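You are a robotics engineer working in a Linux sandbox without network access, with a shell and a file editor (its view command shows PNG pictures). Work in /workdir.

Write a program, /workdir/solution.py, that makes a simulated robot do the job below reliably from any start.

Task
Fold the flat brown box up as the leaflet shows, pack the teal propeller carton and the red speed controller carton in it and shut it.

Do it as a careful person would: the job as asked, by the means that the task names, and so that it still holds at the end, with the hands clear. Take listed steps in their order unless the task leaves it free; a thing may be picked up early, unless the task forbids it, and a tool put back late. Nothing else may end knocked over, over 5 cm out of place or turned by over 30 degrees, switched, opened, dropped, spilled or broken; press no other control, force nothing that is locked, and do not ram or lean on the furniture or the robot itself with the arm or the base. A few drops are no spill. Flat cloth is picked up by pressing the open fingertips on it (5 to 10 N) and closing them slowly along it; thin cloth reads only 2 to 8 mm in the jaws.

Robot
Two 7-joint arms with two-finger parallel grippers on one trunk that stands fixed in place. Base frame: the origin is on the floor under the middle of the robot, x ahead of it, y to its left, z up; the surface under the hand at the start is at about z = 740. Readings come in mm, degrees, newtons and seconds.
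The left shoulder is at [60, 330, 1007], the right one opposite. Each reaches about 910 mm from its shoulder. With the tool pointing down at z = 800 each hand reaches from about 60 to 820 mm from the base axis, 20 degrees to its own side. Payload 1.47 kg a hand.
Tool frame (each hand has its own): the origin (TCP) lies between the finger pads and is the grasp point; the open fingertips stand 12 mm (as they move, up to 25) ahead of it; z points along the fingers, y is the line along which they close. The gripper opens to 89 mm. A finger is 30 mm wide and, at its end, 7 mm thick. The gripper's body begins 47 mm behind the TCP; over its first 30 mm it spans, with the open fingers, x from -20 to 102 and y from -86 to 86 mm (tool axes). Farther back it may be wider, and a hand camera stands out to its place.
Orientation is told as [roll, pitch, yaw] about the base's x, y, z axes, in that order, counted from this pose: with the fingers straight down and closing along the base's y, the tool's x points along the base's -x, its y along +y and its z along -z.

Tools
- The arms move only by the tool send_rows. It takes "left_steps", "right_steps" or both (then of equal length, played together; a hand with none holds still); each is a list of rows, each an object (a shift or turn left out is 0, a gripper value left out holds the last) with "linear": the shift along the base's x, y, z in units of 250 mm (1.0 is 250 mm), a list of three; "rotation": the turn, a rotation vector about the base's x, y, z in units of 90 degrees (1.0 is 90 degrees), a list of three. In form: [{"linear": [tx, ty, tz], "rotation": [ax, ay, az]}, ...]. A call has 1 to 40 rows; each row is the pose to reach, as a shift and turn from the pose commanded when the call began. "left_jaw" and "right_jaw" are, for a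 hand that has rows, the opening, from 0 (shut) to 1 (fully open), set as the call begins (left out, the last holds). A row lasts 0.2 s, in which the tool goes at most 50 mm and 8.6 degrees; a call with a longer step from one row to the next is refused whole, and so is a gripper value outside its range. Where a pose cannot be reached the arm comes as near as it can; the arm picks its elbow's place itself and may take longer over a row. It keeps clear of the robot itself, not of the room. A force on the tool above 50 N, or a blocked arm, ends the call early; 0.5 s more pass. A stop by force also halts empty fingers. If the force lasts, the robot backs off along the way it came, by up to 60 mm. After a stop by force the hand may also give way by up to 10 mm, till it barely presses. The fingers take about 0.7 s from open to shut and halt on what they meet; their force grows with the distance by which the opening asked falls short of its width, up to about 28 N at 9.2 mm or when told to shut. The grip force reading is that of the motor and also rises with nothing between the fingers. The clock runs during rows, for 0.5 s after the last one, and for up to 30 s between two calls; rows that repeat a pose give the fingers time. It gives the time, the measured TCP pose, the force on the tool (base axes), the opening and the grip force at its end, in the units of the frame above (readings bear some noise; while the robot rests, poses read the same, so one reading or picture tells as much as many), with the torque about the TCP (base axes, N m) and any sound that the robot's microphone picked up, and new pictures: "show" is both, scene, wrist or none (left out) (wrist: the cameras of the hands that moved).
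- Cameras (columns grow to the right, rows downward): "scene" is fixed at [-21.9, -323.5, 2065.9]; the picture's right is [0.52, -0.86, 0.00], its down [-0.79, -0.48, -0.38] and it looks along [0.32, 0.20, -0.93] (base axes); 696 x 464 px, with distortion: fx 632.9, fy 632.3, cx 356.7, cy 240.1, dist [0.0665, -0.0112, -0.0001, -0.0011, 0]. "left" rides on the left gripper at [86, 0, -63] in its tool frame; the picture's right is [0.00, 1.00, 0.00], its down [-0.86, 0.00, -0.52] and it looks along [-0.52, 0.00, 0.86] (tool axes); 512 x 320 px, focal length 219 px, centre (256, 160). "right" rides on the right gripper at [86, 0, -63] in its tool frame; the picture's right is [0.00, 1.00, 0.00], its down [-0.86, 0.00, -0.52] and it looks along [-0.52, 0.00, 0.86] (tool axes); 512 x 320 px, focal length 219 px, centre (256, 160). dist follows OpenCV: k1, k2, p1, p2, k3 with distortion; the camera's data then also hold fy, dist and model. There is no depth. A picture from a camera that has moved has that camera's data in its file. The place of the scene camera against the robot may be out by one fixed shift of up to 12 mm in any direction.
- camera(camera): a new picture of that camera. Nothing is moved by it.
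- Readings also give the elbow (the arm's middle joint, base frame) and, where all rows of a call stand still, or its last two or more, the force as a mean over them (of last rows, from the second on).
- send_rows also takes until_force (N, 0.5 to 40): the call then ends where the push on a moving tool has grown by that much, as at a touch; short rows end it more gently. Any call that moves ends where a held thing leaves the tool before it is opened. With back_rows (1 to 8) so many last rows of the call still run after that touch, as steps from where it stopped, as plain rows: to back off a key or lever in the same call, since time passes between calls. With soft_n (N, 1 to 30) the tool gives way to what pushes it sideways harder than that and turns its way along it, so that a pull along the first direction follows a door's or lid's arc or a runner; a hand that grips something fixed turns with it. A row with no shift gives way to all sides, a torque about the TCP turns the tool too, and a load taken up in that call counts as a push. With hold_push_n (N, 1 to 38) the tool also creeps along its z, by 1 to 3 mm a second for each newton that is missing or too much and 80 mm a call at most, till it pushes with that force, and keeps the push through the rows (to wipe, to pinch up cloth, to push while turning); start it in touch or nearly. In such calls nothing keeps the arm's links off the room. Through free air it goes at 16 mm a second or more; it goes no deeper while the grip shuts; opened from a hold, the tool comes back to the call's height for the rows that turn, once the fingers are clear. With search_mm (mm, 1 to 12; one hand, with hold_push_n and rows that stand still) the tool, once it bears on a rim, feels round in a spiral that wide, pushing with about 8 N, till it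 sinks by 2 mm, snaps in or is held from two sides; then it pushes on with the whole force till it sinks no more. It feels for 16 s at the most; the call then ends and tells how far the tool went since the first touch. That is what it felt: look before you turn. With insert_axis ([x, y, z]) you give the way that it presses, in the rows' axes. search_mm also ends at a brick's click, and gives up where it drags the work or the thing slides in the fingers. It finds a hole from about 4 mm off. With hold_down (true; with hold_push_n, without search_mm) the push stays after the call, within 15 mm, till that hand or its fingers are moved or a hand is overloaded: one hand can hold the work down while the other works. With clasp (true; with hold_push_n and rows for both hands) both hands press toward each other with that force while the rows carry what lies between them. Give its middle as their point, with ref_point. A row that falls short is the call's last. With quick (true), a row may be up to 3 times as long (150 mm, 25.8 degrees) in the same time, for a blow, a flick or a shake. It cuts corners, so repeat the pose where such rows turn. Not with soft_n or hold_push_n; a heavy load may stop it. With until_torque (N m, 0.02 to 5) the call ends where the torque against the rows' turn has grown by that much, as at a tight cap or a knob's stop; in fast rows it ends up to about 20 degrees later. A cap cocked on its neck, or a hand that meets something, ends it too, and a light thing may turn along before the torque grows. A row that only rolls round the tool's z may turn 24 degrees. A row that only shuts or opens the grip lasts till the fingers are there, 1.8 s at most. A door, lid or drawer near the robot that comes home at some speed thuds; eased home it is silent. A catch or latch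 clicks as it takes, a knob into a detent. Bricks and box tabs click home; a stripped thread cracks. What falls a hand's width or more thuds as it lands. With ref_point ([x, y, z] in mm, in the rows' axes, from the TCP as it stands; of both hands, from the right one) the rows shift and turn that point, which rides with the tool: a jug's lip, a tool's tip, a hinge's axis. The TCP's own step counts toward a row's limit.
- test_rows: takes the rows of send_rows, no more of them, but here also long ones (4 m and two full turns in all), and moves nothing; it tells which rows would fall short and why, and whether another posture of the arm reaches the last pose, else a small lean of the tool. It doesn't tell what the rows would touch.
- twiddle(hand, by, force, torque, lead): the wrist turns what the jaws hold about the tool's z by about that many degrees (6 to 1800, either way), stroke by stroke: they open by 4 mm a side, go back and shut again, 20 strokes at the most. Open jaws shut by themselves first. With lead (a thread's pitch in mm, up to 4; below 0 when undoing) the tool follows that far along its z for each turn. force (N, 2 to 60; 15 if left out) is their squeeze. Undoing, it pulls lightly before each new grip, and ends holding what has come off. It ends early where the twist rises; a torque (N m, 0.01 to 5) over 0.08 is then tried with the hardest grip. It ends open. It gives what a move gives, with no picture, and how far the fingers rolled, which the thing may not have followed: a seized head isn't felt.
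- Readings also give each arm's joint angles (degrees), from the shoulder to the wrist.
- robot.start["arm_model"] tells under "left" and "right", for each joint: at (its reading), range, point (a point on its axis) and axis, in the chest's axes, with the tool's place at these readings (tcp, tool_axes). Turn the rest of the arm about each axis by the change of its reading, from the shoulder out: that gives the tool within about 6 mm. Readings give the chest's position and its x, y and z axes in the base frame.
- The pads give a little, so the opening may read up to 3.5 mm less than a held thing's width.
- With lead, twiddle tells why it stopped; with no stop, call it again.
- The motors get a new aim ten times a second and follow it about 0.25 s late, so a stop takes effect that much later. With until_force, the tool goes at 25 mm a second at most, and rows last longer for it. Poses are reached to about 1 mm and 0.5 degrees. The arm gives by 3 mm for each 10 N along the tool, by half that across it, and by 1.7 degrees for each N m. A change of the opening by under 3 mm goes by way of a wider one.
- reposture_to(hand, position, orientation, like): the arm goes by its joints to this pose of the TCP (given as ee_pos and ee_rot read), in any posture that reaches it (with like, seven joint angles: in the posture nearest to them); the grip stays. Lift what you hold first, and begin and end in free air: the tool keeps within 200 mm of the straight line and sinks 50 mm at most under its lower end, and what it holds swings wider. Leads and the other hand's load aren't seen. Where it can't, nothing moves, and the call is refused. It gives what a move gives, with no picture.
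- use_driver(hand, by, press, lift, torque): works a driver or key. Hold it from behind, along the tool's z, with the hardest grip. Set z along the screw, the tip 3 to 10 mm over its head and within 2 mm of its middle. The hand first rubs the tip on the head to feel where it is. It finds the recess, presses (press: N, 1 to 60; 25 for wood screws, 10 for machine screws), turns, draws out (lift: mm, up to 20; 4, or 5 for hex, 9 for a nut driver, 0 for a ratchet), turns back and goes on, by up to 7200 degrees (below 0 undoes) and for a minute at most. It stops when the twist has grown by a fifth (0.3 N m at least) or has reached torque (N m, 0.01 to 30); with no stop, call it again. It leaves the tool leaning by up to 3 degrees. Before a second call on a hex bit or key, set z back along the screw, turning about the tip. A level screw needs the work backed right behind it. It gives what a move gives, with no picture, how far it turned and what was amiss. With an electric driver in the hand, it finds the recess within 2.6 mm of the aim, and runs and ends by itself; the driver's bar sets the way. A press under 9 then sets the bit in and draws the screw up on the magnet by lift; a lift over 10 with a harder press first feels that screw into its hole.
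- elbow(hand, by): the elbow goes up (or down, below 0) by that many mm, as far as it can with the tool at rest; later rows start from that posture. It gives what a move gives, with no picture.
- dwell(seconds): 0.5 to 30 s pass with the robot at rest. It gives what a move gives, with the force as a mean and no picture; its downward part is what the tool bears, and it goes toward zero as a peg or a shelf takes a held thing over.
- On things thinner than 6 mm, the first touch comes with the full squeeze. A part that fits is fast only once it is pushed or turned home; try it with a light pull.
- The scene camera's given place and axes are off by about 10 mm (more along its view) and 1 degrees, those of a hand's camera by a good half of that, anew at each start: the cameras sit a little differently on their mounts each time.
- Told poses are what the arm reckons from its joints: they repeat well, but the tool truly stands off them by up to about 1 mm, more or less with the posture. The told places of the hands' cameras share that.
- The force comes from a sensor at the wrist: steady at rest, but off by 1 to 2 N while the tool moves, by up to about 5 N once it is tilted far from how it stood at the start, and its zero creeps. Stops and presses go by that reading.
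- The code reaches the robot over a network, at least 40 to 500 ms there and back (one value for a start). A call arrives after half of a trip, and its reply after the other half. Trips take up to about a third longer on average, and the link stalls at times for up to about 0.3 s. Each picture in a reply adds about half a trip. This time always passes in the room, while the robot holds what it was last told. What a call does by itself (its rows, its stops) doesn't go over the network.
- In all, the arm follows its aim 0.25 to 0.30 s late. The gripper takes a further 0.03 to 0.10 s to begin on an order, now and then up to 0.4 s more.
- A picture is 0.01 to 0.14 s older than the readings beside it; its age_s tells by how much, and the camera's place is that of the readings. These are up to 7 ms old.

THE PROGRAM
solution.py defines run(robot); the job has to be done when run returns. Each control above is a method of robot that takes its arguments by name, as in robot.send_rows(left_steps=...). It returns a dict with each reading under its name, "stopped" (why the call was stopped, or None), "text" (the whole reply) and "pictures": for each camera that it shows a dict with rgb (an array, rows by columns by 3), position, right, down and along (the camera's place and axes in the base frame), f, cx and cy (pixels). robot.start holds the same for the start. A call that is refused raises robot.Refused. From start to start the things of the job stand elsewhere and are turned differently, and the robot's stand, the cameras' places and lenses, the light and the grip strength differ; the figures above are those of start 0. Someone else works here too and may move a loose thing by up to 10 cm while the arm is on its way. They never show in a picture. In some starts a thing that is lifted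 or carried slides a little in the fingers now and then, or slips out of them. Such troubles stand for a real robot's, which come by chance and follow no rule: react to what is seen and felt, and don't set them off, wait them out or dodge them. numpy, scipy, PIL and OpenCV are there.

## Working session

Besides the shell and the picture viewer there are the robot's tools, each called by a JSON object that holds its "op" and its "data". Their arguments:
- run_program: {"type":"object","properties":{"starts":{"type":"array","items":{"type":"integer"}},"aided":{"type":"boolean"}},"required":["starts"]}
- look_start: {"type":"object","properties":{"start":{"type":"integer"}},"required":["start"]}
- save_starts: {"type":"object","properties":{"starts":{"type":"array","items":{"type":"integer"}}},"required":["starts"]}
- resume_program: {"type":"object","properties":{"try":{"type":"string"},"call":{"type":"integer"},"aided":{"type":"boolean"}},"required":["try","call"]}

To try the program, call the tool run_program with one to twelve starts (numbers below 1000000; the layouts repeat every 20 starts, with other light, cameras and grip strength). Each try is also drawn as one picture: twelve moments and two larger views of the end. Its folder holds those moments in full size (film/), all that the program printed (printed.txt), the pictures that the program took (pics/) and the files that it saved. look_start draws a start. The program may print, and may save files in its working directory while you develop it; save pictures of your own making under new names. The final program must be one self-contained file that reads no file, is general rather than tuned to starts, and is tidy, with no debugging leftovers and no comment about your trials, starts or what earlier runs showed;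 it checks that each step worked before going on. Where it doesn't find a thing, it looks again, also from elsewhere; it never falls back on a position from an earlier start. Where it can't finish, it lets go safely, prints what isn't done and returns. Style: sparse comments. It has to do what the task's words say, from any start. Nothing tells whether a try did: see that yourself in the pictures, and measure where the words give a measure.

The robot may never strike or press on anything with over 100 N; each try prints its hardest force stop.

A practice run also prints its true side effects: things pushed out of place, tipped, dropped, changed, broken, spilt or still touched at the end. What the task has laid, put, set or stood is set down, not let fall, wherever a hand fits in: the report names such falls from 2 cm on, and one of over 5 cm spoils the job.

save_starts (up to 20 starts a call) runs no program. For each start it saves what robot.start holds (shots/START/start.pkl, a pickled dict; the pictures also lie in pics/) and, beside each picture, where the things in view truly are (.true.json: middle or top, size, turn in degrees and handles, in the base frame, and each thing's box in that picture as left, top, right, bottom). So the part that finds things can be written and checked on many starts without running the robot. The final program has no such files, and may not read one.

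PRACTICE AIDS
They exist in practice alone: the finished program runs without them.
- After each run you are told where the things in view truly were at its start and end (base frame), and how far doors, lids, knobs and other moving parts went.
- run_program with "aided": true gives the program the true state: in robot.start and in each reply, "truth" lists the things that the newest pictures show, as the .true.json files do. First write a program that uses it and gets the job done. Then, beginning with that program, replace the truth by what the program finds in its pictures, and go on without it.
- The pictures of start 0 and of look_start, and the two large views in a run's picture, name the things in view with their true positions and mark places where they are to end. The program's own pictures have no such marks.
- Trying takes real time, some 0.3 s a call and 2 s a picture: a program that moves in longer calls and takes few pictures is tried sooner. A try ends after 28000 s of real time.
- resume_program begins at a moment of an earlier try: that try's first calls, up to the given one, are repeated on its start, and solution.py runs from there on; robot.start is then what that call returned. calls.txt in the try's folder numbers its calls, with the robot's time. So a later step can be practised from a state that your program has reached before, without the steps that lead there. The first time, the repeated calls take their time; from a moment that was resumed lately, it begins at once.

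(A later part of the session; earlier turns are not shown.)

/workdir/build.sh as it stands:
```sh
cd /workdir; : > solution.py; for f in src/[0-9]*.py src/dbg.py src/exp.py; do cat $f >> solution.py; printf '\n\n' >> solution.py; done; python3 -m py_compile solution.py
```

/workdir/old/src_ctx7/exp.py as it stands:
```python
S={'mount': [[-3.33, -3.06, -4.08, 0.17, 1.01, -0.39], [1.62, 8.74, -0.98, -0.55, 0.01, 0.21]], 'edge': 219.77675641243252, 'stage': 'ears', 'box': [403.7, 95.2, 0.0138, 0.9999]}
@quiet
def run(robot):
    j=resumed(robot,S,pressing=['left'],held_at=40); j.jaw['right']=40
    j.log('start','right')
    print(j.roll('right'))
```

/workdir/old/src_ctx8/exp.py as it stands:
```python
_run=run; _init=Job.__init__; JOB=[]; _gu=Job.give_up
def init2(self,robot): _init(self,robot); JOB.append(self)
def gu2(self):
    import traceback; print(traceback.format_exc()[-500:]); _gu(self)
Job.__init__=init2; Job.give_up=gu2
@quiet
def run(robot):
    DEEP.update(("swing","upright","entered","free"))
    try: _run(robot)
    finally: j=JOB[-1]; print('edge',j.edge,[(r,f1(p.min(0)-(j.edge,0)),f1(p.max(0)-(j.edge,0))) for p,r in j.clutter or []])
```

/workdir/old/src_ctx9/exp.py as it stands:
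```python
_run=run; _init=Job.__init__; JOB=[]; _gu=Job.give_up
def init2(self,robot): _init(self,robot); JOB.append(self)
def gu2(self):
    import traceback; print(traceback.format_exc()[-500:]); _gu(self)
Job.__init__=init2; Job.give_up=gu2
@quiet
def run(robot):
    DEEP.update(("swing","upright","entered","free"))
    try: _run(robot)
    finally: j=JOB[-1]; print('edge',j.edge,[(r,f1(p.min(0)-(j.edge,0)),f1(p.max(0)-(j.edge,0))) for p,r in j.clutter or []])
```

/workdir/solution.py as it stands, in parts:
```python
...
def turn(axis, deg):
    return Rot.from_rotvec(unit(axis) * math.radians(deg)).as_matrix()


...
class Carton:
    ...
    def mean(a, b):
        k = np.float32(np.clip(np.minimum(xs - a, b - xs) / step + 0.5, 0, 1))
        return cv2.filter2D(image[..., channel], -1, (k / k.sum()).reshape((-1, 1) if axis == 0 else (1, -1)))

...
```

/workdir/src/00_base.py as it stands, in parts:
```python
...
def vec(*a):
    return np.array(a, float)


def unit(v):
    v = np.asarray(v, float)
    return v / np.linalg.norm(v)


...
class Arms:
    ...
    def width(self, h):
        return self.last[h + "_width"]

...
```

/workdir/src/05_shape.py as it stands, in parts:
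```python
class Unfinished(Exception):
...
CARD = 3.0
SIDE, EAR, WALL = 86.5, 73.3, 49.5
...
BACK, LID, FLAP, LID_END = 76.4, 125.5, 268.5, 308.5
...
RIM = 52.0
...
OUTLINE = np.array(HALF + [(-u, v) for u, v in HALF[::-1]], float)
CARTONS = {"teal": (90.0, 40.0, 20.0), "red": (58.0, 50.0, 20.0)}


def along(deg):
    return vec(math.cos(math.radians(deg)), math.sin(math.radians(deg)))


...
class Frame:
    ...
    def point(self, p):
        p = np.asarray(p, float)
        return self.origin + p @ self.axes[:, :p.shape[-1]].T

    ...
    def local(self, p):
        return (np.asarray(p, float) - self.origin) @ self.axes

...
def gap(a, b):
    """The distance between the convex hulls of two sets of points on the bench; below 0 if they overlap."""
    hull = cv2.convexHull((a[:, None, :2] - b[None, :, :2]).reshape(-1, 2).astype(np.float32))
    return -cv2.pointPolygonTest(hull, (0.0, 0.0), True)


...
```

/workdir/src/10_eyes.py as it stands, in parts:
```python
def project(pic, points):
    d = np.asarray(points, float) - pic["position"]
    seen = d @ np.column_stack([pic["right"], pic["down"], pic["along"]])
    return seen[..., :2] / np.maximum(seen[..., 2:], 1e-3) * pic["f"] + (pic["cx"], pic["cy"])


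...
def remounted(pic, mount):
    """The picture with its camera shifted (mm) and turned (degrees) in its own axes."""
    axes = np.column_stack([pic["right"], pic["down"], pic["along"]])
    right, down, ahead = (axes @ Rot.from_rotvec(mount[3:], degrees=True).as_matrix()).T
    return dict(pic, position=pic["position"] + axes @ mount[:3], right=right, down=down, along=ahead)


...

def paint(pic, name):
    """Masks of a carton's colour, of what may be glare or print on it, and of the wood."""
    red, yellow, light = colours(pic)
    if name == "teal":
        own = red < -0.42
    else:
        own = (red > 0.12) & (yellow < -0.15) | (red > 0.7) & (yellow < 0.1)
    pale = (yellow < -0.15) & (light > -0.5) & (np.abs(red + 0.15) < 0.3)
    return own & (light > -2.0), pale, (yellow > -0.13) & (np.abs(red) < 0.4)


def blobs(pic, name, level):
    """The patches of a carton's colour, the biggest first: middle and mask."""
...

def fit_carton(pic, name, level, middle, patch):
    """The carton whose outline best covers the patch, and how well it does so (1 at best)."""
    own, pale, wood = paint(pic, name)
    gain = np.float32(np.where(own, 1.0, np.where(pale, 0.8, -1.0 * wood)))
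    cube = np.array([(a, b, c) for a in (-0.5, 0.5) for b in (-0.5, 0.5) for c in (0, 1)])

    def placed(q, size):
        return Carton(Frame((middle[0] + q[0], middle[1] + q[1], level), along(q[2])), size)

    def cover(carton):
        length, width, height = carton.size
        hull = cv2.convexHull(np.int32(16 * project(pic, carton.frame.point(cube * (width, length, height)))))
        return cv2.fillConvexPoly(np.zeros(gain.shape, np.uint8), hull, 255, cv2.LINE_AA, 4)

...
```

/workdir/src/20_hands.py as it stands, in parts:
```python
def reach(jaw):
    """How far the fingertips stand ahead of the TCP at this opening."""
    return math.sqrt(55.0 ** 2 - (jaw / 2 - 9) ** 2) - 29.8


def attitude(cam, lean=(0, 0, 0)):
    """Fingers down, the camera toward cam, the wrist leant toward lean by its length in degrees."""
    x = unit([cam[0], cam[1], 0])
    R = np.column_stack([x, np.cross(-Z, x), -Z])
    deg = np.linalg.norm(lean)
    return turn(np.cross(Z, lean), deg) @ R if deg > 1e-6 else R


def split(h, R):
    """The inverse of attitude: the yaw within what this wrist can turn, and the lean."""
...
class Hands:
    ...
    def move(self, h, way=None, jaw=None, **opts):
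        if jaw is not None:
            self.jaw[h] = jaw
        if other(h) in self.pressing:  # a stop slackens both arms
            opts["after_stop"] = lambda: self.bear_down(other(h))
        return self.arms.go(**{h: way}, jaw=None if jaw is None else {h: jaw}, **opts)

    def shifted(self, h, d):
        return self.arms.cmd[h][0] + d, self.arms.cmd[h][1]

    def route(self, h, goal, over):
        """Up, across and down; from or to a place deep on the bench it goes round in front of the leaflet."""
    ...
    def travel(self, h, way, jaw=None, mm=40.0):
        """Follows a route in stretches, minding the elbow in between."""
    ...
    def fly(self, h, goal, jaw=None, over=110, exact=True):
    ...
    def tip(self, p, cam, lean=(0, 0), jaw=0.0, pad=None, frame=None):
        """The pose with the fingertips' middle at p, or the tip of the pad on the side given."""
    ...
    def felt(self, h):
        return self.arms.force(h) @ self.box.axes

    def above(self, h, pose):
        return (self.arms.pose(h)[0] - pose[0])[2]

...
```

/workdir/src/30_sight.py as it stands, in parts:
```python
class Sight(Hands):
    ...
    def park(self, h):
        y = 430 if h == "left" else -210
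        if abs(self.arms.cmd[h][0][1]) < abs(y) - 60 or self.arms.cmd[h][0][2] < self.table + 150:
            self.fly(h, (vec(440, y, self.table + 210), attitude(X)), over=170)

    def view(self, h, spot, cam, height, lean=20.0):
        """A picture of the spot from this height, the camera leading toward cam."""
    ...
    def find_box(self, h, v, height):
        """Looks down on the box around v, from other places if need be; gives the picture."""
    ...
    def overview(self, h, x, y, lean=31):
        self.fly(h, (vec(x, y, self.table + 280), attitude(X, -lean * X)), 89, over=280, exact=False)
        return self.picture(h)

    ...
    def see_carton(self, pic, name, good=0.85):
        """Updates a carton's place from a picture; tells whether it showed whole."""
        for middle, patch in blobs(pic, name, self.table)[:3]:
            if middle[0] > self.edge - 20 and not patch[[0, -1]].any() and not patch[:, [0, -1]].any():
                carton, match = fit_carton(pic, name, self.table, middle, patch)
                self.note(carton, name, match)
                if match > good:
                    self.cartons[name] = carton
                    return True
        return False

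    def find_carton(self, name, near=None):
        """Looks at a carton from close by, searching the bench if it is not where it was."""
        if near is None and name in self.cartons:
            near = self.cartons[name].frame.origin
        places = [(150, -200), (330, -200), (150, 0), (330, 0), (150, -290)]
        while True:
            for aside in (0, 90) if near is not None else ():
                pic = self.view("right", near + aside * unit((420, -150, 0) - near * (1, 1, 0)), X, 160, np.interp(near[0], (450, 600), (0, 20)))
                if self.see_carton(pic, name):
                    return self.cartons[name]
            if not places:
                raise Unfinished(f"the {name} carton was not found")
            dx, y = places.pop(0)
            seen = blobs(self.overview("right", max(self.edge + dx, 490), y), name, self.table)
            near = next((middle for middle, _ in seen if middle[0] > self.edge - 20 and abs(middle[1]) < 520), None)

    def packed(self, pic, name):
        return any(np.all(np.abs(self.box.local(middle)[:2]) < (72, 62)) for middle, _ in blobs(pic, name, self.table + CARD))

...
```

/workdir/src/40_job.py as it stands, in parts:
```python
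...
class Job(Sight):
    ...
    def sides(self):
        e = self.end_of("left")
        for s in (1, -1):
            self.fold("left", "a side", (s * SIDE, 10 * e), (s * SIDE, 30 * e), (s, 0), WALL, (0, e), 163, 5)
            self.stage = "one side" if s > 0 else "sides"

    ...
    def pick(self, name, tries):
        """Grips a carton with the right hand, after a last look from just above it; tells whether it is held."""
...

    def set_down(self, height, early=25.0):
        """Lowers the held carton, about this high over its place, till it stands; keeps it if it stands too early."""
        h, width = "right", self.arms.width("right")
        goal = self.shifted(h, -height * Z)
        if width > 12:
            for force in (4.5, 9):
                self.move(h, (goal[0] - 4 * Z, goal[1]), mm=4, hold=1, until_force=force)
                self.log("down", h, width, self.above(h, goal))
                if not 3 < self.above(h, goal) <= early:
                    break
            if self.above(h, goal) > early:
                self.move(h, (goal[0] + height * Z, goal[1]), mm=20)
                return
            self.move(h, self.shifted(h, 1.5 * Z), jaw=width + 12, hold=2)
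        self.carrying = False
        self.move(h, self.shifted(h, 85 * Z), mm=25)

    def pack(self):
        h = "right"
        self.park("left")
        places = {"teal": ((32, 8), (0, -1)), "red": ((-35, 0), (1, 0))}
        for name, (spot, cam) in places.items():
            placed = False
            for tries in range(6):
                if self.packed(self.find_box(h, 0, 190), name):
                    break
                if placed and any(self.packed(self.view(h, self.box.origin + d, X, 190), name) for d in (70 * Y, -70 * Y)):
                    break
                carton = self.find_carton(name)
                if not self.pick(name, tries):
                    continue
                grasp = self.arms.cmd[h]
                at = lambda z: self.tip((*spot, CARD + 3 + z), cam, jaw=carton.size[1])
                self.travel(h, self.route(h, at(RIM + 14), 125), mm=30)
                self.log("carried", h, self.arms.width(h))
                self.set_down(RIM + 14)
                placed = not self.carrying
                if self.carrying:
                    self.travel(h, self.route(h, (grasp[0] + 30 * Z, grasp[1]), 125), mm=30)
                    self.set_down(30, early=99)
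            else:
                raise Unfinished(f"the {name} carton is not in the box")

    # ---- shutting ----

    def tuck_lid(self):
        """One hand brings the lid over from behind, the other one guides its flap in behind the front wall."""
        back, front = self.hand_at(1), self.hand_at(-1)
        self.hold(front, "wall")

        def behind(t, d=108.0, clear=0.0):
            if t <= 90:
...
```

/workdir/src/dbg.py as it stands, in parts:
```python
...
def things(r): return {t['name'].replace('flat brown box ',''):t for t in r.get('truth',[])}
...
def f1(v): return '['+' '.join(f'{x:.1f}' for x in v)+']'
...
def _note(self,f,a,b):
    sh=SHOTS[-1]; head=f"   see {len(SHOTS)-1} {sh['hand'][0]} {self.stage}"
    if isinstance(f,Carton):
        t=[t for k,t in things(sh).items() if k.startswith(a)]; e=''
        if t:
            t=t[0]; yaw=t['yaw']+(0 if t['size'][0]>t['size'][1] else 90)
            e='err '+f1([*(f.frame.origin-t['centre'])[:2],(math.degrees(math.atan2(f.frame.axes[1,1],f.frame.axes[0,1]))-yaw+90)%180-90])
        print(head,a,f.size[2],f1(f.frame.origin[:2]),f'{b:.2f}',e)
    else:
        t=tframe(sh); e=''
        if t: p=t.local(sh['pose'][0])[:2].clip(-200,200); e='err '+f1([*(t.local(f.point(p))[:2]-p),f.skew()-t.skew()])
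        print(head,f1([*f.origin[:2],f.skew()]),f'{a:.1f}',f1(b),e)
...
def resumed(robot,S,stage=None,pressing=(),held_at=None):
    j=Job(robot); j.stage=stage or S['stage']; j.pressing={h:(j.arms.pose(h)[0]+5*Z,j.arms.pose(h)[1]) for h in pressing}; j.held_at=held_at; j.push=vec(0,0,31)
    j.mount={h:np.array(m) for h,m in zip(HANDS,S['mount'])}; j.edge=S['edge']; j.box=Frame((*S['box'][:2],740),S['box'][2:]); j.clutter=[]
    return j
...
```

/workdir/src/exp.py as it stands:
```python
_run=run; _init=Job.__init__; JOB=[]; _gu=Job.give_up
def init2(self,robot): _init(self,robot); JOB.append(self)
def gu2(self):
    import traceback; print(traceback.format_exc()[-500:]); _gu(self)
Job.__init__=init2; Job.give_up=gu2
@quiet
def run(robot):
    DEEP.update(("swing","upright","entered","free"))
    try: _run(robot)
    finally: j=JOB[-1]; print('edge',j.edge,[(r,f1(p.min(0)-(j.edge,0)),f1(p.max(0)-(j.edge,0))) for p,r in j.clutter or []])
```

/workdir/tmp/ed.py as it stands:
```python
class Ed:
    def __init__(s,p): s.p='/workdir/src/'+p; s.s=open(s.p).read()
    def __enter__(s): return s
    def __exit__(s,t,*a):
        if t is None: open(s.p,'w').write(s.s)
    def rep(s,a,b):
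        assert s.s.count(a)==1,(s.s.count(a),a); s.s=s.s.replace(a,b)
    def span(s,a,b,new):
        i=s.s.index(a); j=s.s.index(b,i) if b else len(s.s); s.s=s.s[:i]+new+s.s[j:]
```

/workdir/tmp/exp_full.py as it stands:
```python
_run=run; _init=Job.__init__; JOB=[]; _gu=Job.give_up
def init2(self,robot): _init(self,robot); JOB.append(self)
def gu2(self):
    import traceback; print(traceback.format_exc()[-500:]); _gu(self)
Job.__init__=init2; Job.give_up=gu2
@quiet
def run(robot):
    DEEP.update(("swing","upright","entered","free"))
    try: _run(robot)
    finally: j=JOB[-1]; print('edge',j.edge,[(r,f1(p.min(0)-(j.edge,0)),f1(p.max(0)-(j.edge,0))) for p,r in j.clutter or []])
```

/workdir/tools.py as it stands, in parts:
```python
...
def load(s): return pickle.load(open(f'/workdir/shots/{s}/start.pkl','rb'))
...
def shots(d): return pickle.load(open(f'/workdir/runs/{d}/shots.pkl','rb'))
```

View /workdir/tmp/v.png

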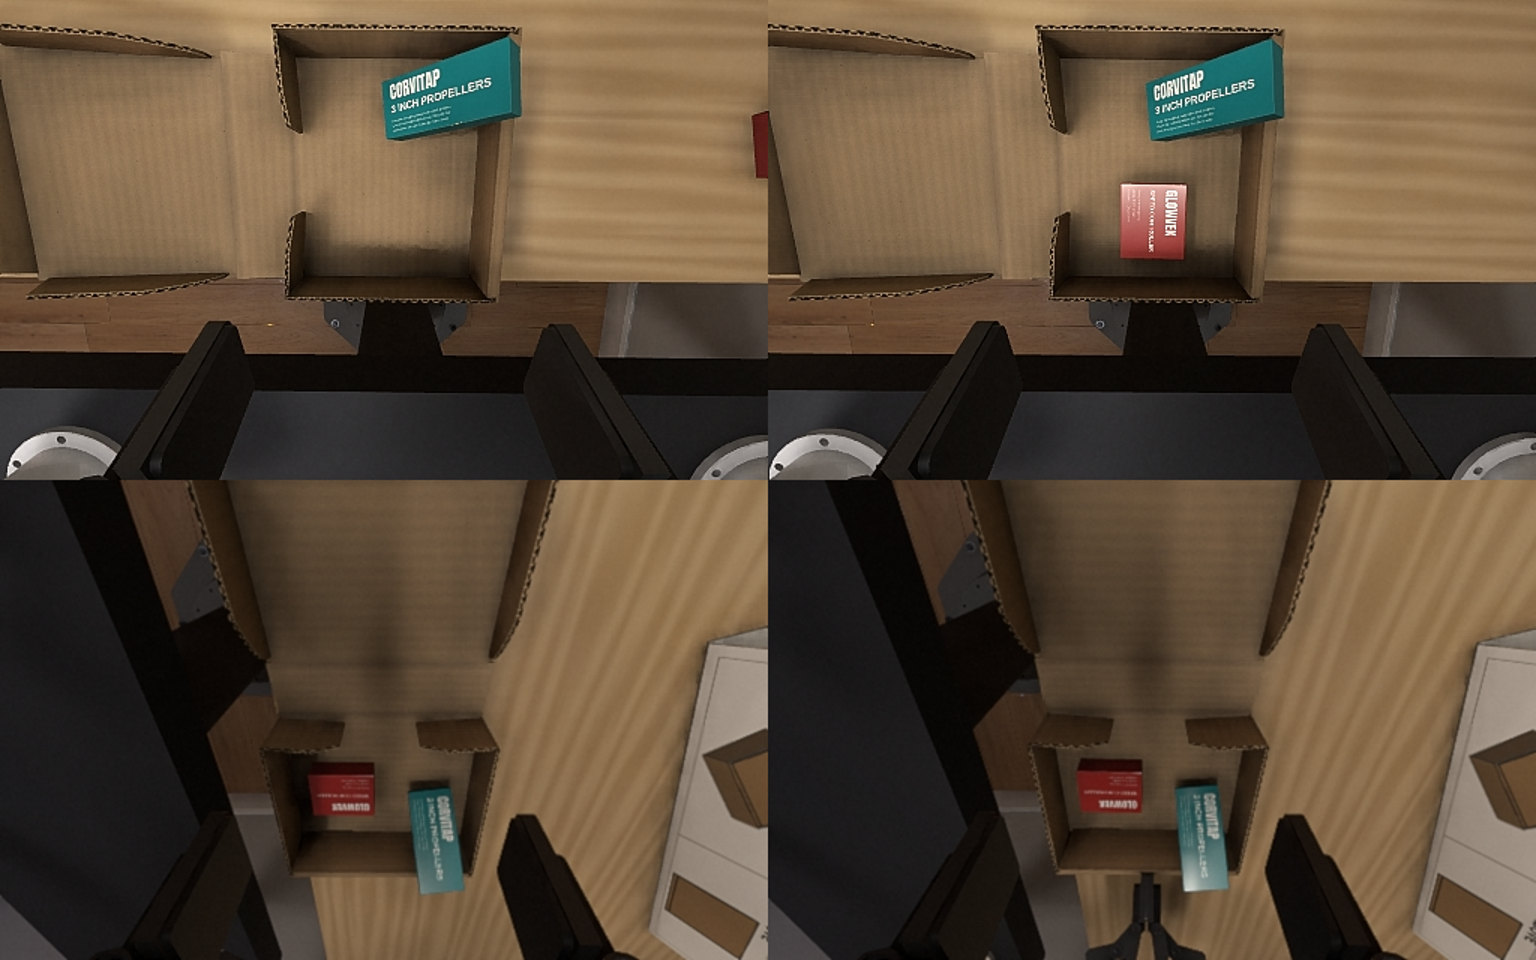

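```bash
cd /workdir && python3 - <<'EOF'
import glob,re,pickle,os
n=0;slips=0
for d in sorted(glob.glob('runs/0[3-7]*')):
    if not os.path.exists(d+'/log.txt'): continue
    L=open(d+'/log.txt').read().split('\n')
    g=[l for l in L if re.match(r'\d+s gripped',l)]
    if not g: continue
    n+=1
    ev=[(l.split()[0],l.split()[1][0],l.split()[3]) for l in L if re.match(r'\d+s (gripped|carried r \d|down)',l)]
    bad=[e for e in ev if e[1]=='c' and float(e[2])<30]
    ng=sum(e[1]=='g' for e in ev); nd=len({e[0] for e in ev if e[1]=='d'})
    if bad or ng>nd:
        tl=[]
        try:
            S=pickle.load(open(d+'/shots.pkl','rb'))
            tl=sorted({(t['name'][:4],t['tilt'],t['centre'][2]) for s in S for t in s['truth'] if 'carton' in t['name'] and (t['tilt']>3 or t['centre'][2]>754)})
        except Exception as e: pass
        print(d[5:],' '.join(f'{a}{b}{c}' for a,b,c in ev),tl)
print(n)
EOF
```

```text
048_start34 23sg25.9 38sg49.2 41sd49.2 56sg39.6 60sd39.6 []
066_start41 45sg49.6 51sd49.6 720sg39.4 731sc39.1 735sd39.1 771sg49.6 784sc0.0 823sg49.3 834sc49.3 839sd49.3 []
074_start64 687sg39.4 696sc0.0 735sg49.6 743sc49.6 748sd49.6 [('teal', 38, 779.0), ('teal', 39, 779.0)]
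56
```

```bash
cd /workdir && python3 - <<'EOF'
import sys; sys.path.insert(0,'/workdir/tmp')
from ed import Ed
with Ed('05_shape.py') as e:
    e.rep('''CARTONS = {"teal": (90.0, 40.0, 20.0), "red": (58.0, 50.0, 20.0)}
''','''CARTONS = {"teal": (90.0, 40.0, 20.0), "red": (58.0, 50.0, 20.0)}
CUBE = np.array([(a, b, c) for a in (-0.5, 0.5) for b in (-0.5, 0.5) for c in (-0.5, 0.5)])
''')
with Ed('10_eyes.py') as e:
    e.rep('''    cube = np.array([(a, b, c) for a in (-0.5, 0.5) for b in (-0.5, 0.5) for c in (0, 1)])
''','')
    e.rep('carton.frame.point(cube * (width, length, height))','carton.frame.point((CUBE + Z / 2) * (width, length, height))')
open('/workdir/src/10_eyes.py','a').write('''

def fit_fallen(sights, name):
    """The middle and the axes of a carton that may lie anyhow, from its patches in several pictures; also the misfit."""
    pics, middles, patches = zip(*sights)
    ways = np.transpose([along(deg) for deg in range(0, 360, 15)])
    outlines = np.array([(np.argwhere(patch)[:, ::-1] @ ways).max(axis=0) for patch in patches])

    def misses(q):
        corners = q[:3] + Rot.from_rotvec(q[3:]).apply(CUBE * CARTONS[name])
        return (np.array([(project(pic, corners) @ ways).max(axis=0) for pic in pics]) - outlines).ravel()

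    guesses = [np.append(np.mean(middles, axis=0), r) for r in Rot.random(40, random_state=0).as_rotvec()]
    fit = min((least_squares(misses, q, loss="soft_l1", x_scale="jac", max_nfev=25) for q in guesses), key=lambda f: f.cost)
    return fit.x[:3], Rot.from_rotvec(fit.x[3:]).as_matrix(), np.median(np.abs(fit.fun))
''')
EOF
bash build.sh; cat > tmp/t13.py <<'EOF'
import sys,pickle,glob,time; sys.path.insert(0,'/workdir')
from solution import *
def test(d,S,idx,name):
    sights=[]
    for i in idx:
        pic=remounted(S[i]['pic'],S[i]['mount']); b=blobs(pic,name,740)
        if b and not b[0][1][[0,-1]].any() and not b[0][1][:,[0,-1]].any(): sights.append((pic,*b[0]))
    if len(sights)<2: return
    t=[t for i in idx for t in S[i]['truth'] if t['name'].startswith(name)]
    if not t: return
    t0=time.process_time(); m,A,mis=fit_fallen(sights,name); t=t[0]
    top=(m+CUBE*CARTONS[name]@A.T)[:,2].max()
    print(d[5:],name,len(sights),np.round(m-t['centre'],1),'tilt',round(np.degrees(np.arccos(abs(A[2,2])))),t['tilt'],'top',round(top-t['foot_top_z'][1],1),round(mis,2),round(time.process_time()-t0,1))
d='runs/074_start64'; S=pickle.load(open(d+'/shots.pkl','rb')); test(d,S,[39,44],'teal')
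for d in sorted(glob.glob('runs/07[24]*')+glob.glob('runs/06[056]*')):
    S=pickle.load(open(d+'/shots.pkl','rb'))
    k=[i for i,s in enumerate(S) if s['stage']=='packed']
    if k and 'mount' in S[k[0]]:
        for name in CARTONS: test(d,S,[k[0]-1,k[0]],name)
EOF
python3 tmp/t13.py
```

```text
074_start64 teal 2 [ 0.3 -0.9 -2.7] tilt 42 38 top -1.9 0.58 0.4
060_start24 teal 2 [ 1.7 -4.1  2. ] tilt 17 0 top 14.7 1.5 0.4
060_start24 red 2 [-13.5  -3.7  -7.6] tilt 88 0 top 13.8 2.48 0.3
060_start27 teal 2 [ 1.6 -2.6  8.4] tilt 81 0 top 33.3 2.46 0.5
060_start27 red 2 [-6.3 -0.8  1.2] tilt 66 0 top 26.6 1.61 0.4
060_start29 teal 2 [-0.9  0.8  8.2] tilt 19 0 top 23.4 1.07 0.3
060_start29 red 2 [-5.5 -0.1  0.6] tilt 65 0 top 26.2 1.58 0.3
060_start34 teal 2 [ 2.  -3.1  2.5] tilt 17 0 top 15.2 1.47 0.3
060_start34 red 2 [-13.7  -3.8 -12.2] tilt 88 0 top 8.8 2.13 0.3
065_start20 teal 2 [-1.7  2.2  9.4] tilt 19 0 top 24.6 0.95 0.4
065_start20 red 2 [-6.4  0.9  0.7] tilt 69 0 top 26.0 2.05 0.4
065_start34 teal 2 [ 2.  -4.1  4.4] tilt 16 0 top 17.5 1.14 0.3
065_start34 red 2 [-3.7 -3.5 -0.4] tilt 65 0 top 24.8 2.31 0.4
065_start44 teal 2 [ 2.4 -0.8 -2.1] tilt 73 0 top 14.3 1.44 0.4
065_start44 red 2 [-7.2 -1.4 -2. ] tilt 70 0 top 22.3 1.99 0.4
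065_start54 teal 2 [ 1.7 -3.9 -6. ] tilt 76 0 top 12.8 1.3 0.4
065_start54 red 2 [-5.1 -3.9 -0.2] tilt 65 0 top 24.7 2.54 0.4
065_start55 teal 2 [ 1.5 -4.5  3. ] tilt 17 0 top 16.7 0.75 0.4
065_start55 red 2 [-15.7  -4.8 -12.1] tilt 87 0 top 9.2 2.1 0.4
066_start41 teal 2 [-3.3  0.8  8.8] tilt 18 0 top 23.8 1.1 0.3
066_start41 red 2 [-7.3 -1.   0.8] tilt 68 0 top 26.3 1.61 0.4
066_start42 teal 2 [-2.   0.9  7.3] tilt 18 0 top 22.1 0.82 0.4
066_start42 red 2 [-6.5 -2.2  2. ] tilt 68 0 top 27.2 1.67 0.3
072_start43 teal 2 [-0.9  0.5  8.7] tilt 17 0 top 22.9 0.79 0.3
072_start43 red 2 [-6.1 -1.2  1.5] tilt 66 0 top 26.9 1.78 0.3
072_start45 teal 2 [ 1.8 -1.2  8.2] tilt 87 0 top 32.7 2.49 0.3
072_start45 red 2 [-5.3  0.4  3.1] tilt 62 0 top 28.1 0.82 0.3
072_start47 teal 2 [-0.7 -0.4  9.5] tilt 77 0 top 35.1 1.93 0.4
072_start47 red 2 [-7.1  0.7  2.2] tilt 65 0 top 27.2 1.47 0.4
072_start49 teal 2 [-2.7  1.7  7.7] tilt 17 0 top 21.5 1.11 0.4
072_start49 red 2 [-6.8  1.6  0. ] tilt 67 0 top 25.1 1.86 0.5
074_start44 teal 2 [ 2.9 -1.  -2.6] tilt 75 0 top 10.2 1.19 0.4
074_start44 red 2 [-4.5 -1.6  1. ] tilt 64 0 top 24.4 1.47 0.4
074_start64 teal 2 [-0.1 -0.3 -2.3] tilt 41 38 top -1.6 0.57 0.4
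074_start64 red 2 [-6.  -2.8  0.4] tilt 62 0 top 24.9 1.55 0.4
074_start84 teal 2 [ 7.1  2.3 -1.6] tilt 71 0 top 35.3 1.7 0.5
074_start84 red 2 [-3.8 -2.4  2.2] tilt 62 0 top 27.0 1.06 0.4
```

```bash
cd /workdir && cat > tmp/t14.py <<'EOF'
import sys,pickle,glob,time; sys.path.insert(0,'/workdir')
from solution import *
from PIL import Image
tiles=[]
for d in ('runs/060_start24','runs/060_start27','runs/072_start45','runs/074_start84'):
    S=pickle.load(open(d+'/shots.pkl','rb')); k=[i for i,s in enumerate(S) if s['stage']=='packed'][0]; row=[]
    for i in (k-1,k):
        pic=remounted(S[i]['pic'],S[i]['mount']); im=cv2.resize(pic['rgb'],None,fx=3,fy=3,interpolation=cv2.INTER_CUBIC)
        for name in CARTONS:
            b=blobs(pic,name,740)[0]; cs,_=cv2.findContours(np.uint8(b[1]),cv2.RETR_EXTERNAL,cv2.CHAIN_APPROX_NONE)
            cv2.polylines(im,[c*3+1 for c in cs],True,(255,255,0),1)
            t=[t for t in S[k-1]['truth'] if t['name'].startswith(name)][0]
            for p in project(pic,t['centre']+CUBE*t['size']@turn(Z,t['yaw']).T): cv2.circle(im,tuple(np.int32(p*3+1)),2,(255,255,255),-1)
        c=np.int32(project(pic,S[i]['guess'][0])*3); im=np.pad(im,((300,300),(300,300),(0,0)))
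        row.append(im[c[1]+100:c[1]+500,c[0]+100:c[0]+500])
    tiles.append(np.vstack(row))
Image.fromarray(np.hstack(tiles)).save('tmp/v.png')
EOF
python3 tmp/t14.py
```

```text
(no output)
```

View /workdir/tmp/v.png

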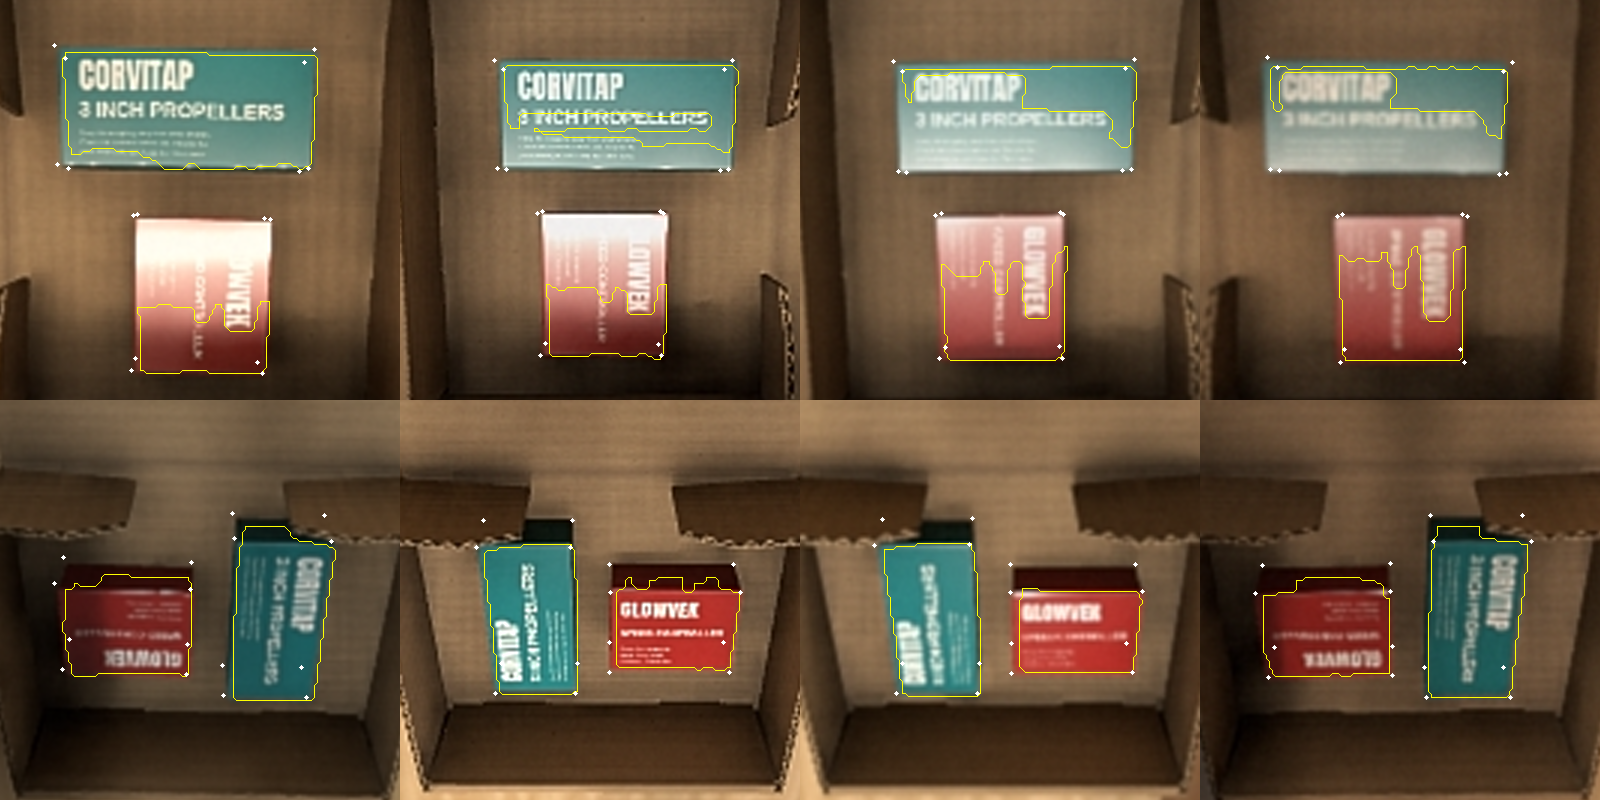

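```bash
cd /workdir && python3 - <<'EOF'
import sys; sys.path.insert(0,'/workdir/tmp')
from ed import Ed
with Ed('10_eyes.py') as e:
    e.rep('def paint(pic, name):','def paint(pic, name, darkest=-2.0):')
    e.rep('own & (light > -2.0), pale','own & (light > darkest), pale')
    e.rep('''def fit_fallen(sights, name):''','''def silhouette(pic, name, patch):
    """The pixels of a carton's patch together with the glare on it and its shaded sides."""
    own, pale, _ = paint(pic, name, -3.2)
    labels = cv2.connectedComponents(cv2.morphologyEx(np.uint8(own | pale), cv2.MORPH_OPEN, np.ones((3, 3))))[1]
    return np.argwhere(patch | np.isin(labels, labels[patch & (labels > 0)]))[:, ::-1]


def fit_fallen(sights, name):''')
    e.rep('''np.array([(np.argwhere(patch)[:, ::-1] @ ways).max(axis=0) for patch in patches])''','''np.array([(silhouette(pic, name, patch) @ ways).max(axis=0) + 0.5 for pic, patch in zip(pics, patches)])''')
EOF
bash build.sh; python3 tmp/t13.py
```

```text
074_start64 teal 2 [-0.2  0.5  1.1] tilt 39 38 top 0.9 0.38 0.4
060_start24 teal 2 [ 0.7 -1.8  4. ] tilt 15 0 top 14.8 0.74 0.4
060_start24 red 2 [ 0.3 -1.3  3.7] tilt 11 0 top 8.6 0.68 0.4
060_start27 teal 2 [-1.  -0.8  4.8] tilt 7 0 top 10.4 0.91 0.5
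060_start27 red 2 [-0.2 -1.   5.8] tilt 24 0 top 17.7 0.6 0.4
060_start29 teal 2 [-0.3 -0.2  6.3] tilt 11 0 top 15.5 0.83 0.4
060_start29 red 2 [ 0.9 -0.1  6.5] tilt 26 0 top 18.4 0.65 0.3
060_start34 teal 2 [ 1.5 -1.1  3.8] tilt 16 0 top 14.9 0.75 0.5
060_start34 red 2 [ 1.8 -0.3  2.3] tilt 14 0 top 9.6 0.55 0.4
065_start20 teal 2 [-1.2  0.7  6.4] tilt 9 0 top 14.1 1.06 0.4
065_start20 red 2 [0.4 0.8 7. ] tilt 23 0 top 18.0 0.84 0.4
065_start34 teal 2 [ 1.6 -1.6  3.9] tilt 14 0 top 14.4 0.61 0.4
065_start34 red 2 [ 1.9 -1.5  2.9] tilt 13 0 top 8.7 0.68 0.4
065_start44 teal 2 [0.6 0.9 1.5] tilt 5 0 top 5.5 0.56 0.3
065_start44 red 2 [0.3 1.  3. ] tilt 15 0 top 9.3 0.77 0.4
065_start54 teal 2 [ 0.1 -1.   3.8] tilt 14 0 top 13.3 0.76 0.4
065_start54 red 2 [ 0.2 -1.4  2.5] tilt 13 0 top 8.8 0.66 0.4
065_start55 teal 2 [ 0.7 -1.3  2.4] tilt 11 0 top 11.0 0.7 0.5
065_start55 red 2 [-0.1 -0.7  1.9] tilt 13 0 top 8.2 0.53 0.4
066_start41 teal 2 [-2.5 -0.3  5.7] tilt 9 0 top 13.2 1.04 0.5
066_start41 red 2 [-1.5 -1.4  3.9] tilt 16 0 top 12.5 0.54 0.3
066_start42 teal 2 [-1.4 -0.3  5.4] tilt 10 0 top 14.0 1.1 0.4
066_start42 red 2 [-0.7 -1.7  5.4] tilt 25 0 top 17.4 0.55 0.4
072_start43 teal 2 [ 0.  -0.6  5.4] tilt 9 0 top 12.7 0.86 0.5
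072_start43 red 2 [-0.1 -1.   5.4] tilt 20 0 top 14.6 0.72 0.3
072_start45 teal 2 [-1.7 -0.1  6.7] tilt 9 0 top 14.4 0.69 0.4
072_start45 red 2 [-0.2  0.7  6.5] tilt 28 0 top 19.3 0.79 0.3
072_start47 teal 2 [-1.4  1.6  5.7] tilt 9 0 top 13.3 0.91 0.5
072_start47 red 2 [-1.1  0.9  6.8] tilt 25 0 top 16.7 0.79 0.3
072_start49 teal 2 [-1.9  1.3  6.3] tilt 10 0 top 15.1 1.06 0.4
072_start49 red 2 [-0.5  2.   6.1] tilt 26 0 top 18.0 0.93 0.3
074_start44 teal 2 [0.6 0.7 3.9] tilt 8 0 top 10.2 0.61 0.4
074_start44 red 2 [0.1 2.1 3.5] tilt 13 0 top 10.1 0.43 0.4
074_start64 teal 2 [-0.5  0.9  1.3] tilt 40 38 top 1.3 0.32 0.4
074_start64 red 2 [-1.2  0.2  3.6] tilt 12 0 top 8.9 0.66 0.4
074_start84 teal 2 [-1.1  1.6  6.6] tilt 11 0 top 15.6 0.5 0.5
074_start84 red 2 [0.1 0.7 5. ] tilt 20 0 top 14.0 0.88 0.3
```

```bash
cd /workdir && python3 - <<'EOF'
import sys; sys.path.insert(0,'/workdir/tmp')
from ed import Ed
s=open('/workdir/src/30_sight.py').read()
a=s.index('    def find_carton('); b=s.index('    def packed(')
s=s[:a]+'''    def sightings(self, name, near):
        """Places where a carton may be: near, then wherever a search of the bench shows its colour."""
        if near is not None:
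            yield near
        for dx, y in ((150, -200), (330, -200), (150, 0), (330, 0), (150, -290)):
            seen = blobs(self.overview("right", max(self.edge + dx, 490), y), name, self.table)
            yield from [middle for middle, _ in seen if middle[0] > self.edge - 20 and abs(middle[1]) < 520][:1]
        raise Unfinished(f"the {name} carton was not found")

    def close_view(self, spot, height):
        return self.view("right", spot, X, height, np.interp(spot[0], (450, 600), (0, 20)))

    def find_carton(self, name, near=None):
        """Looks at a carton on the bench from close by."""
        if near is None and name in self.cartons:
            near = self.cartons[name].frame.origin
        for near in self.sightings(name, near):
            for aside in (0, 90):
                if self.see_carton(self.close_view(near + aside * unit((420, -150, 0) - near * (1, 1, 0)), 160), name):
                    return self.cartons[name]

    def find_fallen(self, name, near):
        """The middle and the axes of a carton that may lie anyhow."""
        for near in self.sightings(name, near):
            sights = []
            for aside in (0 * X, 75 * Y, -75 * Y, -60 * X, 40 * X):
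                pic = self.close_view(near + aside, 180)
                sights += [(pic, *seen) for seen in blobs(pic, name, self.table)[:1] if whole(seen[1])]
                if not sights:
                    break
                near = sights[0][1]
            if len(sights) > 2:
                middle, axes, misfit = fit_fallen(sights, name)
                self.note(middle, axes, (name, misfit))
                if misfit < 1.5:
                    return middle, axes

'''+s[b:]
s=s.replace("middle[0] > self.edge - 20 and not patch[[0, -1]].any() and not patch[:, [0, -1]].any():","middle[0] > self.edge - 20 and whole(patch):")
open('/workdir/src/30_sight.py','w').write(s)
with Ed('10_eyes.py') as e:
    e.rep('def fit_carton(','''def whole(patch):
    return not patch[[0, -1]].any() and not patch[:, [0, -1]].any()


def fit_carton(''')
with Ed('dbg.py') as e:
    e.rep('''    if isinstance(f,Carton):''','''    if isinstance(f,np.ndarray):
        t=[t for s in SHOTS[-5:] for k,t in things(s).items() if k.startswith(b[0])]; C=f+CUBE*CARTONS[b[0]]@a.T
        print('fallen',len(SHOTS)-1,b[0],f1(self.box.local(f)),'tilt',round(math.degrees(math.acos(abs(a[2,2])))),f'top {C[:,2].max()-740:.0f} mis {b[1]:.2f}',*(('err',f1(f-t[-1]['centre']),t[-1]['tilt'],t[-1]['foot_top_z'][1]-740,t[-1]['yaw']) if t else ()))
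    elif isinstance(f,Carton):''')
s=open('/workdir/src/40_job.py').read()
a=s.index('    def set_down('); b=s.index('    # ---- shutting')
s=s[:a]+'''    def set_down(self, height, early=25.0):
        """Lowers the held carton, about this high over its place, till it stands; keeps it if it stands too early."""
        h, goal = "right", self.shifted("right", -height * Z)
        for force in (4.5, 9) if self.arms.width(h) > 12 else ():
            self.move(h, (goal[0] - 4 * Z, goal[1]), mm=4, hold=1, until_force=force)
            self.log("down", h, self.arms.width(h), self.above(h, goal))
            if not 3 < self.above(h, goal) <= early:
                break
        held = self.arms.width(h) > 12
        if held and self.above(h, goal) > early:
            self.move(h, (goal[0] + height * Z, goal[1]), mm=20)
            return False
        if held:
            self.move(h, self.shifted(h, 1.5 * Z), jaw=self.arms.width(h) + 12, hold=2)
        self.carrying = False
        self.move(h, self.shifted(h, 85 * Z), mm=25)
        return held

    def retrieve(self, name, middle, axes, home):
        """Grips a fallen carton across its most level edge and lays it down at home; tells whether it got hold of it."""
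        h, size, up = "right", CARTONS[name], axes[:, 2] * np.sign(axes[2, 2])
        corners = middle + CUBE * size @ axes.T

        def merit(k):
            fingers = self.box.local(middle + np.outer((1, -1), axes[:, k]) * (size[k] / 2 + 10))
            room = np.abs((np.abs(fingers[:, :2]) - (SIDE, 73)).max(axis=1)).min()
            return min(room, 18) - 50 * abs(axes[2, k]) - 25 * (k == 2)

        k = max((k for k in range(3) if size[k] < 70), key=merit)
        cam = unit(np.cross(axes[:, k], Z))
        cam *= np.sign(cam @ (up + 0.15 * X))
        at = lambda z: (vec(*middle[:2], z + reach(size[k])), attitude(cam))
        self.fly(h, at(max(corners[:, 2].max(), self.table + RIM) + 12), size[k] + 16, over=170)
        self.move(h, at(middle[2] - 8), mm=5, hold=1, until_force=10)
        self.move(h, self.shifted(h, max(0, self.felt(h)[2] / 4) * Z), jaw=0, hold=3)
        self.log("regrip", h, k, self.arms.width(h))
        self.carrying = -5 < self.arms.width(h) - size[k] < 1.2
        if not self.carrying:
            self.move(h, self.arms.cmd[h], jaw=size[k] + 16, hold=2)
            self.move(h, self.shifted(h, 80 * Z), mm=15)
            return False
        R = attitude(cam, -np.clip(math.degrees(math.atan2(up @ cam, up[2])), 0, 30) * cam)
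        hang = ((self.arms.cmd[h][0] - corners) @ attitude(cam) @ R[2]).max()
        self.travel(h, self.route(h, (vec(*home[:2], self.table + hang + 25), R), hang + 110), mm=25)
        self.set_down(35, early=99)
        return True

    def drag(self, middle, way):
        """Draws a carton along by a light touch on its top."""
        h = "right"
        self.fly(h, (middle + (60 + reach(0)) * Z, attitude(X)), 0, over=170)
        self.move(h, (middle + reach(0) * Z, attitude(X)), mm=3, until_force=2.5)
        self.log("dragging", h)
        self.move(h, [self.shifted(h, d) for d in (way - Z, way + 80 * Z)], mm=6)
        self.log("dragged", h)

    def recover(self, name, spot):
        """Looks for a carton that has slipped out; tells whether it lies well in the box, else lays it on the bench."""
        home, near = self.cartons[name].frame.origin, self.box.origin
        for _ in range(5):
            middle, axes = self.find_fallen(name, near)
            corners = middle + CUBE * CARTONS[name] @ axes.T
            u, v, z = self.box.local(corners).T
            if z.max() < 45 and gap(corners, self.box.point(OUTLINE)) > -20:
                self.find_carton(name, middle)
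                return False
            if z.max() < 45 and -58 < v.min() < v.max() < 66 and (0 if spot[0] > 0 else -76) < u.min() < u.max() < 76:
                return True
            near = home
            if not self.retrieve(name, middle, axes, home):
                near, outside = middle, abs(u.mean()) > SIDE or abs(v.mean()) > BACK
                self.drag(middle, 25 * unit((self.box.origin - middle) * (1, 1, 0)) * (-1 if outside else 1))
                self.find_box("right", 0, 190)
        raise Unfinished(f"the {name} carton fell and could not be picked up again")

    def pack(self):
        h = "right"
        self.park("left")
        places = {"teal": ((32, 8), (0, -1)), "red": ((-35, 0), (1, 0))}
        for name, (spot, cam) in places.items():
            let_go = placed = False
            for tries in range(7):
                pic = self.find_box(h, 0, 190)
                if placed and self.packed(pic, name) or let_go and self.recover(name, spot):
                    break
                if let_go:
                    let_go = placed = False
                    continue
                carton = self.find_carton(name)
                if not self.pick(name, tries):
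                    continue
                grasp = self.arms.cmd[h]
                self.travel(h, self.route(h, self.tip((*spot, CARD + RIM + 17), cam, jaw=carton.size[1]), 125), mm=30)
                self.log("carried", h, self.arms.width(h))
                placed, let_go = self.set_down(RIM + 14), True
                if self.carrying:
                    self.travel(h, self.route(h, (grasp[0] + 30 * Z, grasp[1]), 125), mm=30)
                    self.set_down(30, early=99)
            else:
                raise Unfinished(f"the {name} carton is not in the box")

'''+s[b:]
open('/workdir/src/40_job.py','w').write(s)
EOF
cat tmp/state.py; grep -n 'see .* open' runs/074_start84/log.txt | head -4 | cut -c1-120;  grep -n 'see .* open' runs/072_start47/log.txt | head -4| cut -c1-120; python3 - <<'EOF'
import pickle
for d in ('074_start84','072_start47'):
    S=pickle.load(open(f'/workdir/runs/{d}/shots.pkl','rb'))
    print(d,[(i,s['stage'],round(s['t'],1)) for i,s in enumerate(S) if s['stage'] in('open','wings')])
EOF
```

```text
import sys,re; sys.path.insert(0,'/workdir')
from tools import *
d,i=sys.argv[1],int(sys.argv[2]); S=shots(d); m={}
for sh in S[:i+1]: m[sh['hand']]=sh['mount'].round(2).tolist()
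for sh in S[::-1]:
    if not any(m.get(sh['hand'],[0])): m[sh['hand']]=sh['mount'].round(2).tolist()
g=S[i]['guess']; edge=float(re.search(r'\nedge (\S+)',open(f'/workdir/runs/{d}/log.txt').read()).group(1))
print(dict(mount=[m['left'],m['right']],edge=edge,stage=S[i]['stage'],box=[*g[0][:2].round(1).tolist(),*g[1][:2].round(4).tolist()]))
118:   see 31 l open [365.6 33.9 -0.7] 16.0 [5.0 4.4] err [-0.3 2.9 -0.2]
145:   see 36 r open [366.2 32.1 -0.3] 18.7 [6.6 8.9] err [0.2 1.9 0.2]
146:   see 37 r open teal 20.0 [510.7 -210.6] 0.99 err [-0.3 1.4 0.7]
147:   see 38 r open teal 20.0 [509.9 -209.7] 1.00 err [-1.1 2.3 0.5]
127:   see 39 r open [488.0 179.2 -0.4] 17.8 [5.7 5.3] err [-2.2 1.8 -0.4]
153:   see 44 r open [487.3 181.8 0.0] 18.6 [5.4 9.0] err [-0.8 -0.9 -0.1]
154:   see 45 r open teal 20.0 [591.8 -240.7] 0.99 err [-0.2 0.3 0.5]
155:   see 46 r open teal 20.0 [661.0 -274.9] 0.98 err [-1.0 -0.9 -0.1]
074_start84 [(31, 'open', 481.9), (35, 'wings', 575.7), (36, 'open', 610.2), (37, 'open', 618.0), (38, 'open', 624.4), (39, 'open', 649.7), (40, 'open', 653.3), (41, 'open', 662.8), (42, 'open', 669.8), (43, 'open', 693.6)]
072_start47 [(39, 'open', 577.5), (43, 'wings', 661.5), (44, 'open', 694.7), (45, 'open', 703.3), (46, 'open', 709.9), (47, 'open', 714.5), (48, 'open', 745.4), (49, 'open', 748.9), (50, 'open', 759.7), (51, 'open', 763.9), (52, 'open', 787.8)]
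```

```bash
cd /workdir && python3 tmp/state.py 074_start84 36; python3 tmp/state.py 072_start47 44; grep -n ' 61[01]\.[0-9] s\| 60[0-9]\.[0-9] s' runs/074_start84/calls.txt; grep -n ' 69[0-5]\.[0-9] s' runs/072_start47/calls.txt
```

```text
{'mount': [[-3.51, 4.97, 2.61, -0.29, 0.05, 0.49], [-0.15, -6.65, -0.58, 0.17, 0.16, 0.05]], 'edge': 267.9977646428858, 'stage': 'open', 'box': [364.4, 31.1, 0.0152, 0.9999]}
{'mount': [[4.02, 2.64, -12.57, -0.15, 0.41, -0.82], [8.78, -3.73, 8.04, -0.07, 0.63, -0.11]], 'edge': 319.9468682040182, 'stage': 'open', 'box': [487.5, 182.9, 0.0017, -1.0]}
362:362 600.2 s send_rows
363:363 601.8 s send_rows
364:364 604.0 s send_rows
365:365 606.0 s send_rows
366:366 607.7 s send_rows
367:367 610.2 s send_rows
368:368 611.3 s dwell
369:369 611.4 s camera
443:443 690.7 s send_rows
444:444 692.7 s send_rows
445:445 694.7 s send_rows
446:446 695.7 s dwell
447:447 695.8 s camera
```

```bash
cd /workdir && cp src/exp.py tmp/exp_full.py && cat > tmp/exp_drop.py <<'EOF'
SA={'mount': [[-3.51, 4.97, 2.61, -0.29, 0.05, 0.49], [-0.15, -6.65, -0.58, 0.17, 0.16, 0.05]], 'edge': 267.9977646428858, 'stage': 'open', 'box': [364.4, 31.1, 0.0152, 0.9999]}
SB={'mount': [[4.02, 2.64, -12.57, -0.15, 0.41, -0.82], [8.78, -3.73, 8.04, -0.07, 0.63, -0.11]], 'edge': 319.9468682040182, 'stage': 'open', 'box': [487.5, 182.9, 0.0017, -1.0]}
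@quiet
def run(robot):
    import traceback
    A=robot.start['right_ee_pos'][1]<100
    j=resumed(robot,SA if A else SB); j.deepest=j.edge+280; h='right'
    for name,p in (('teal',(510,-211) if A else (661,-275)),('red',(390,-289) if A else (500,-250))): j.find_carton(name,vec(*p,740))
    for name,u,v,yaw in (DROPS_A if A else DROPS_B):
        print('====',name,u,v,yaw)
        try:
            j.find_box(h,0,190); c=j.find_carton(name)
            if not (j.pick(name,0) or j.pick(name,1)): print('no pick'); continue
            cam=along(yaw-90) if name=='teal' else along(yaw)
            j.travel(h,j.route(h,j.tip((u,v,102),cam,jaw=40),125),mm=30)
            j.move(h,j.shifted(h,vec(0,25,0)),jaw=80,mm=25,hold=3); j.carrying=False
            j.move(h,j.shifted(h,60*Z)); j.find_box(h,0,190); home=j.cartons[name].frame.origin
            ok=j.recover(name,(32,8) if name=='teal' else (-35,0)); print('recovered',ok)
            if ok:
                print('out',j.retrieve(name,*j.find_fallen(name,j.box.origin),home))
        except Exception: print(traceback.format_exc()[-400:]); break
DROPS_A=[('teal',45,-55,-10),('teal',50,-70,-30),('teal',62,-10,0),('teal',30,-90,-20),('red',-30,-62,10),('red',-20,-75,30),('red',-55,-45,0),('teal',40,-40,-60)]
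DROPS_B=[('teal',40,70,10),('teal',60,150,20),('red',-30,72,10),('red',0,200,30),('teal',20,265,40),('red',75,100,0),('teal',70,50,0),('red',-20,60,40)]
EOF
cp tmp/exp_drop.py src/exp.py; bash build.sh && echo built
```

```text
built
```

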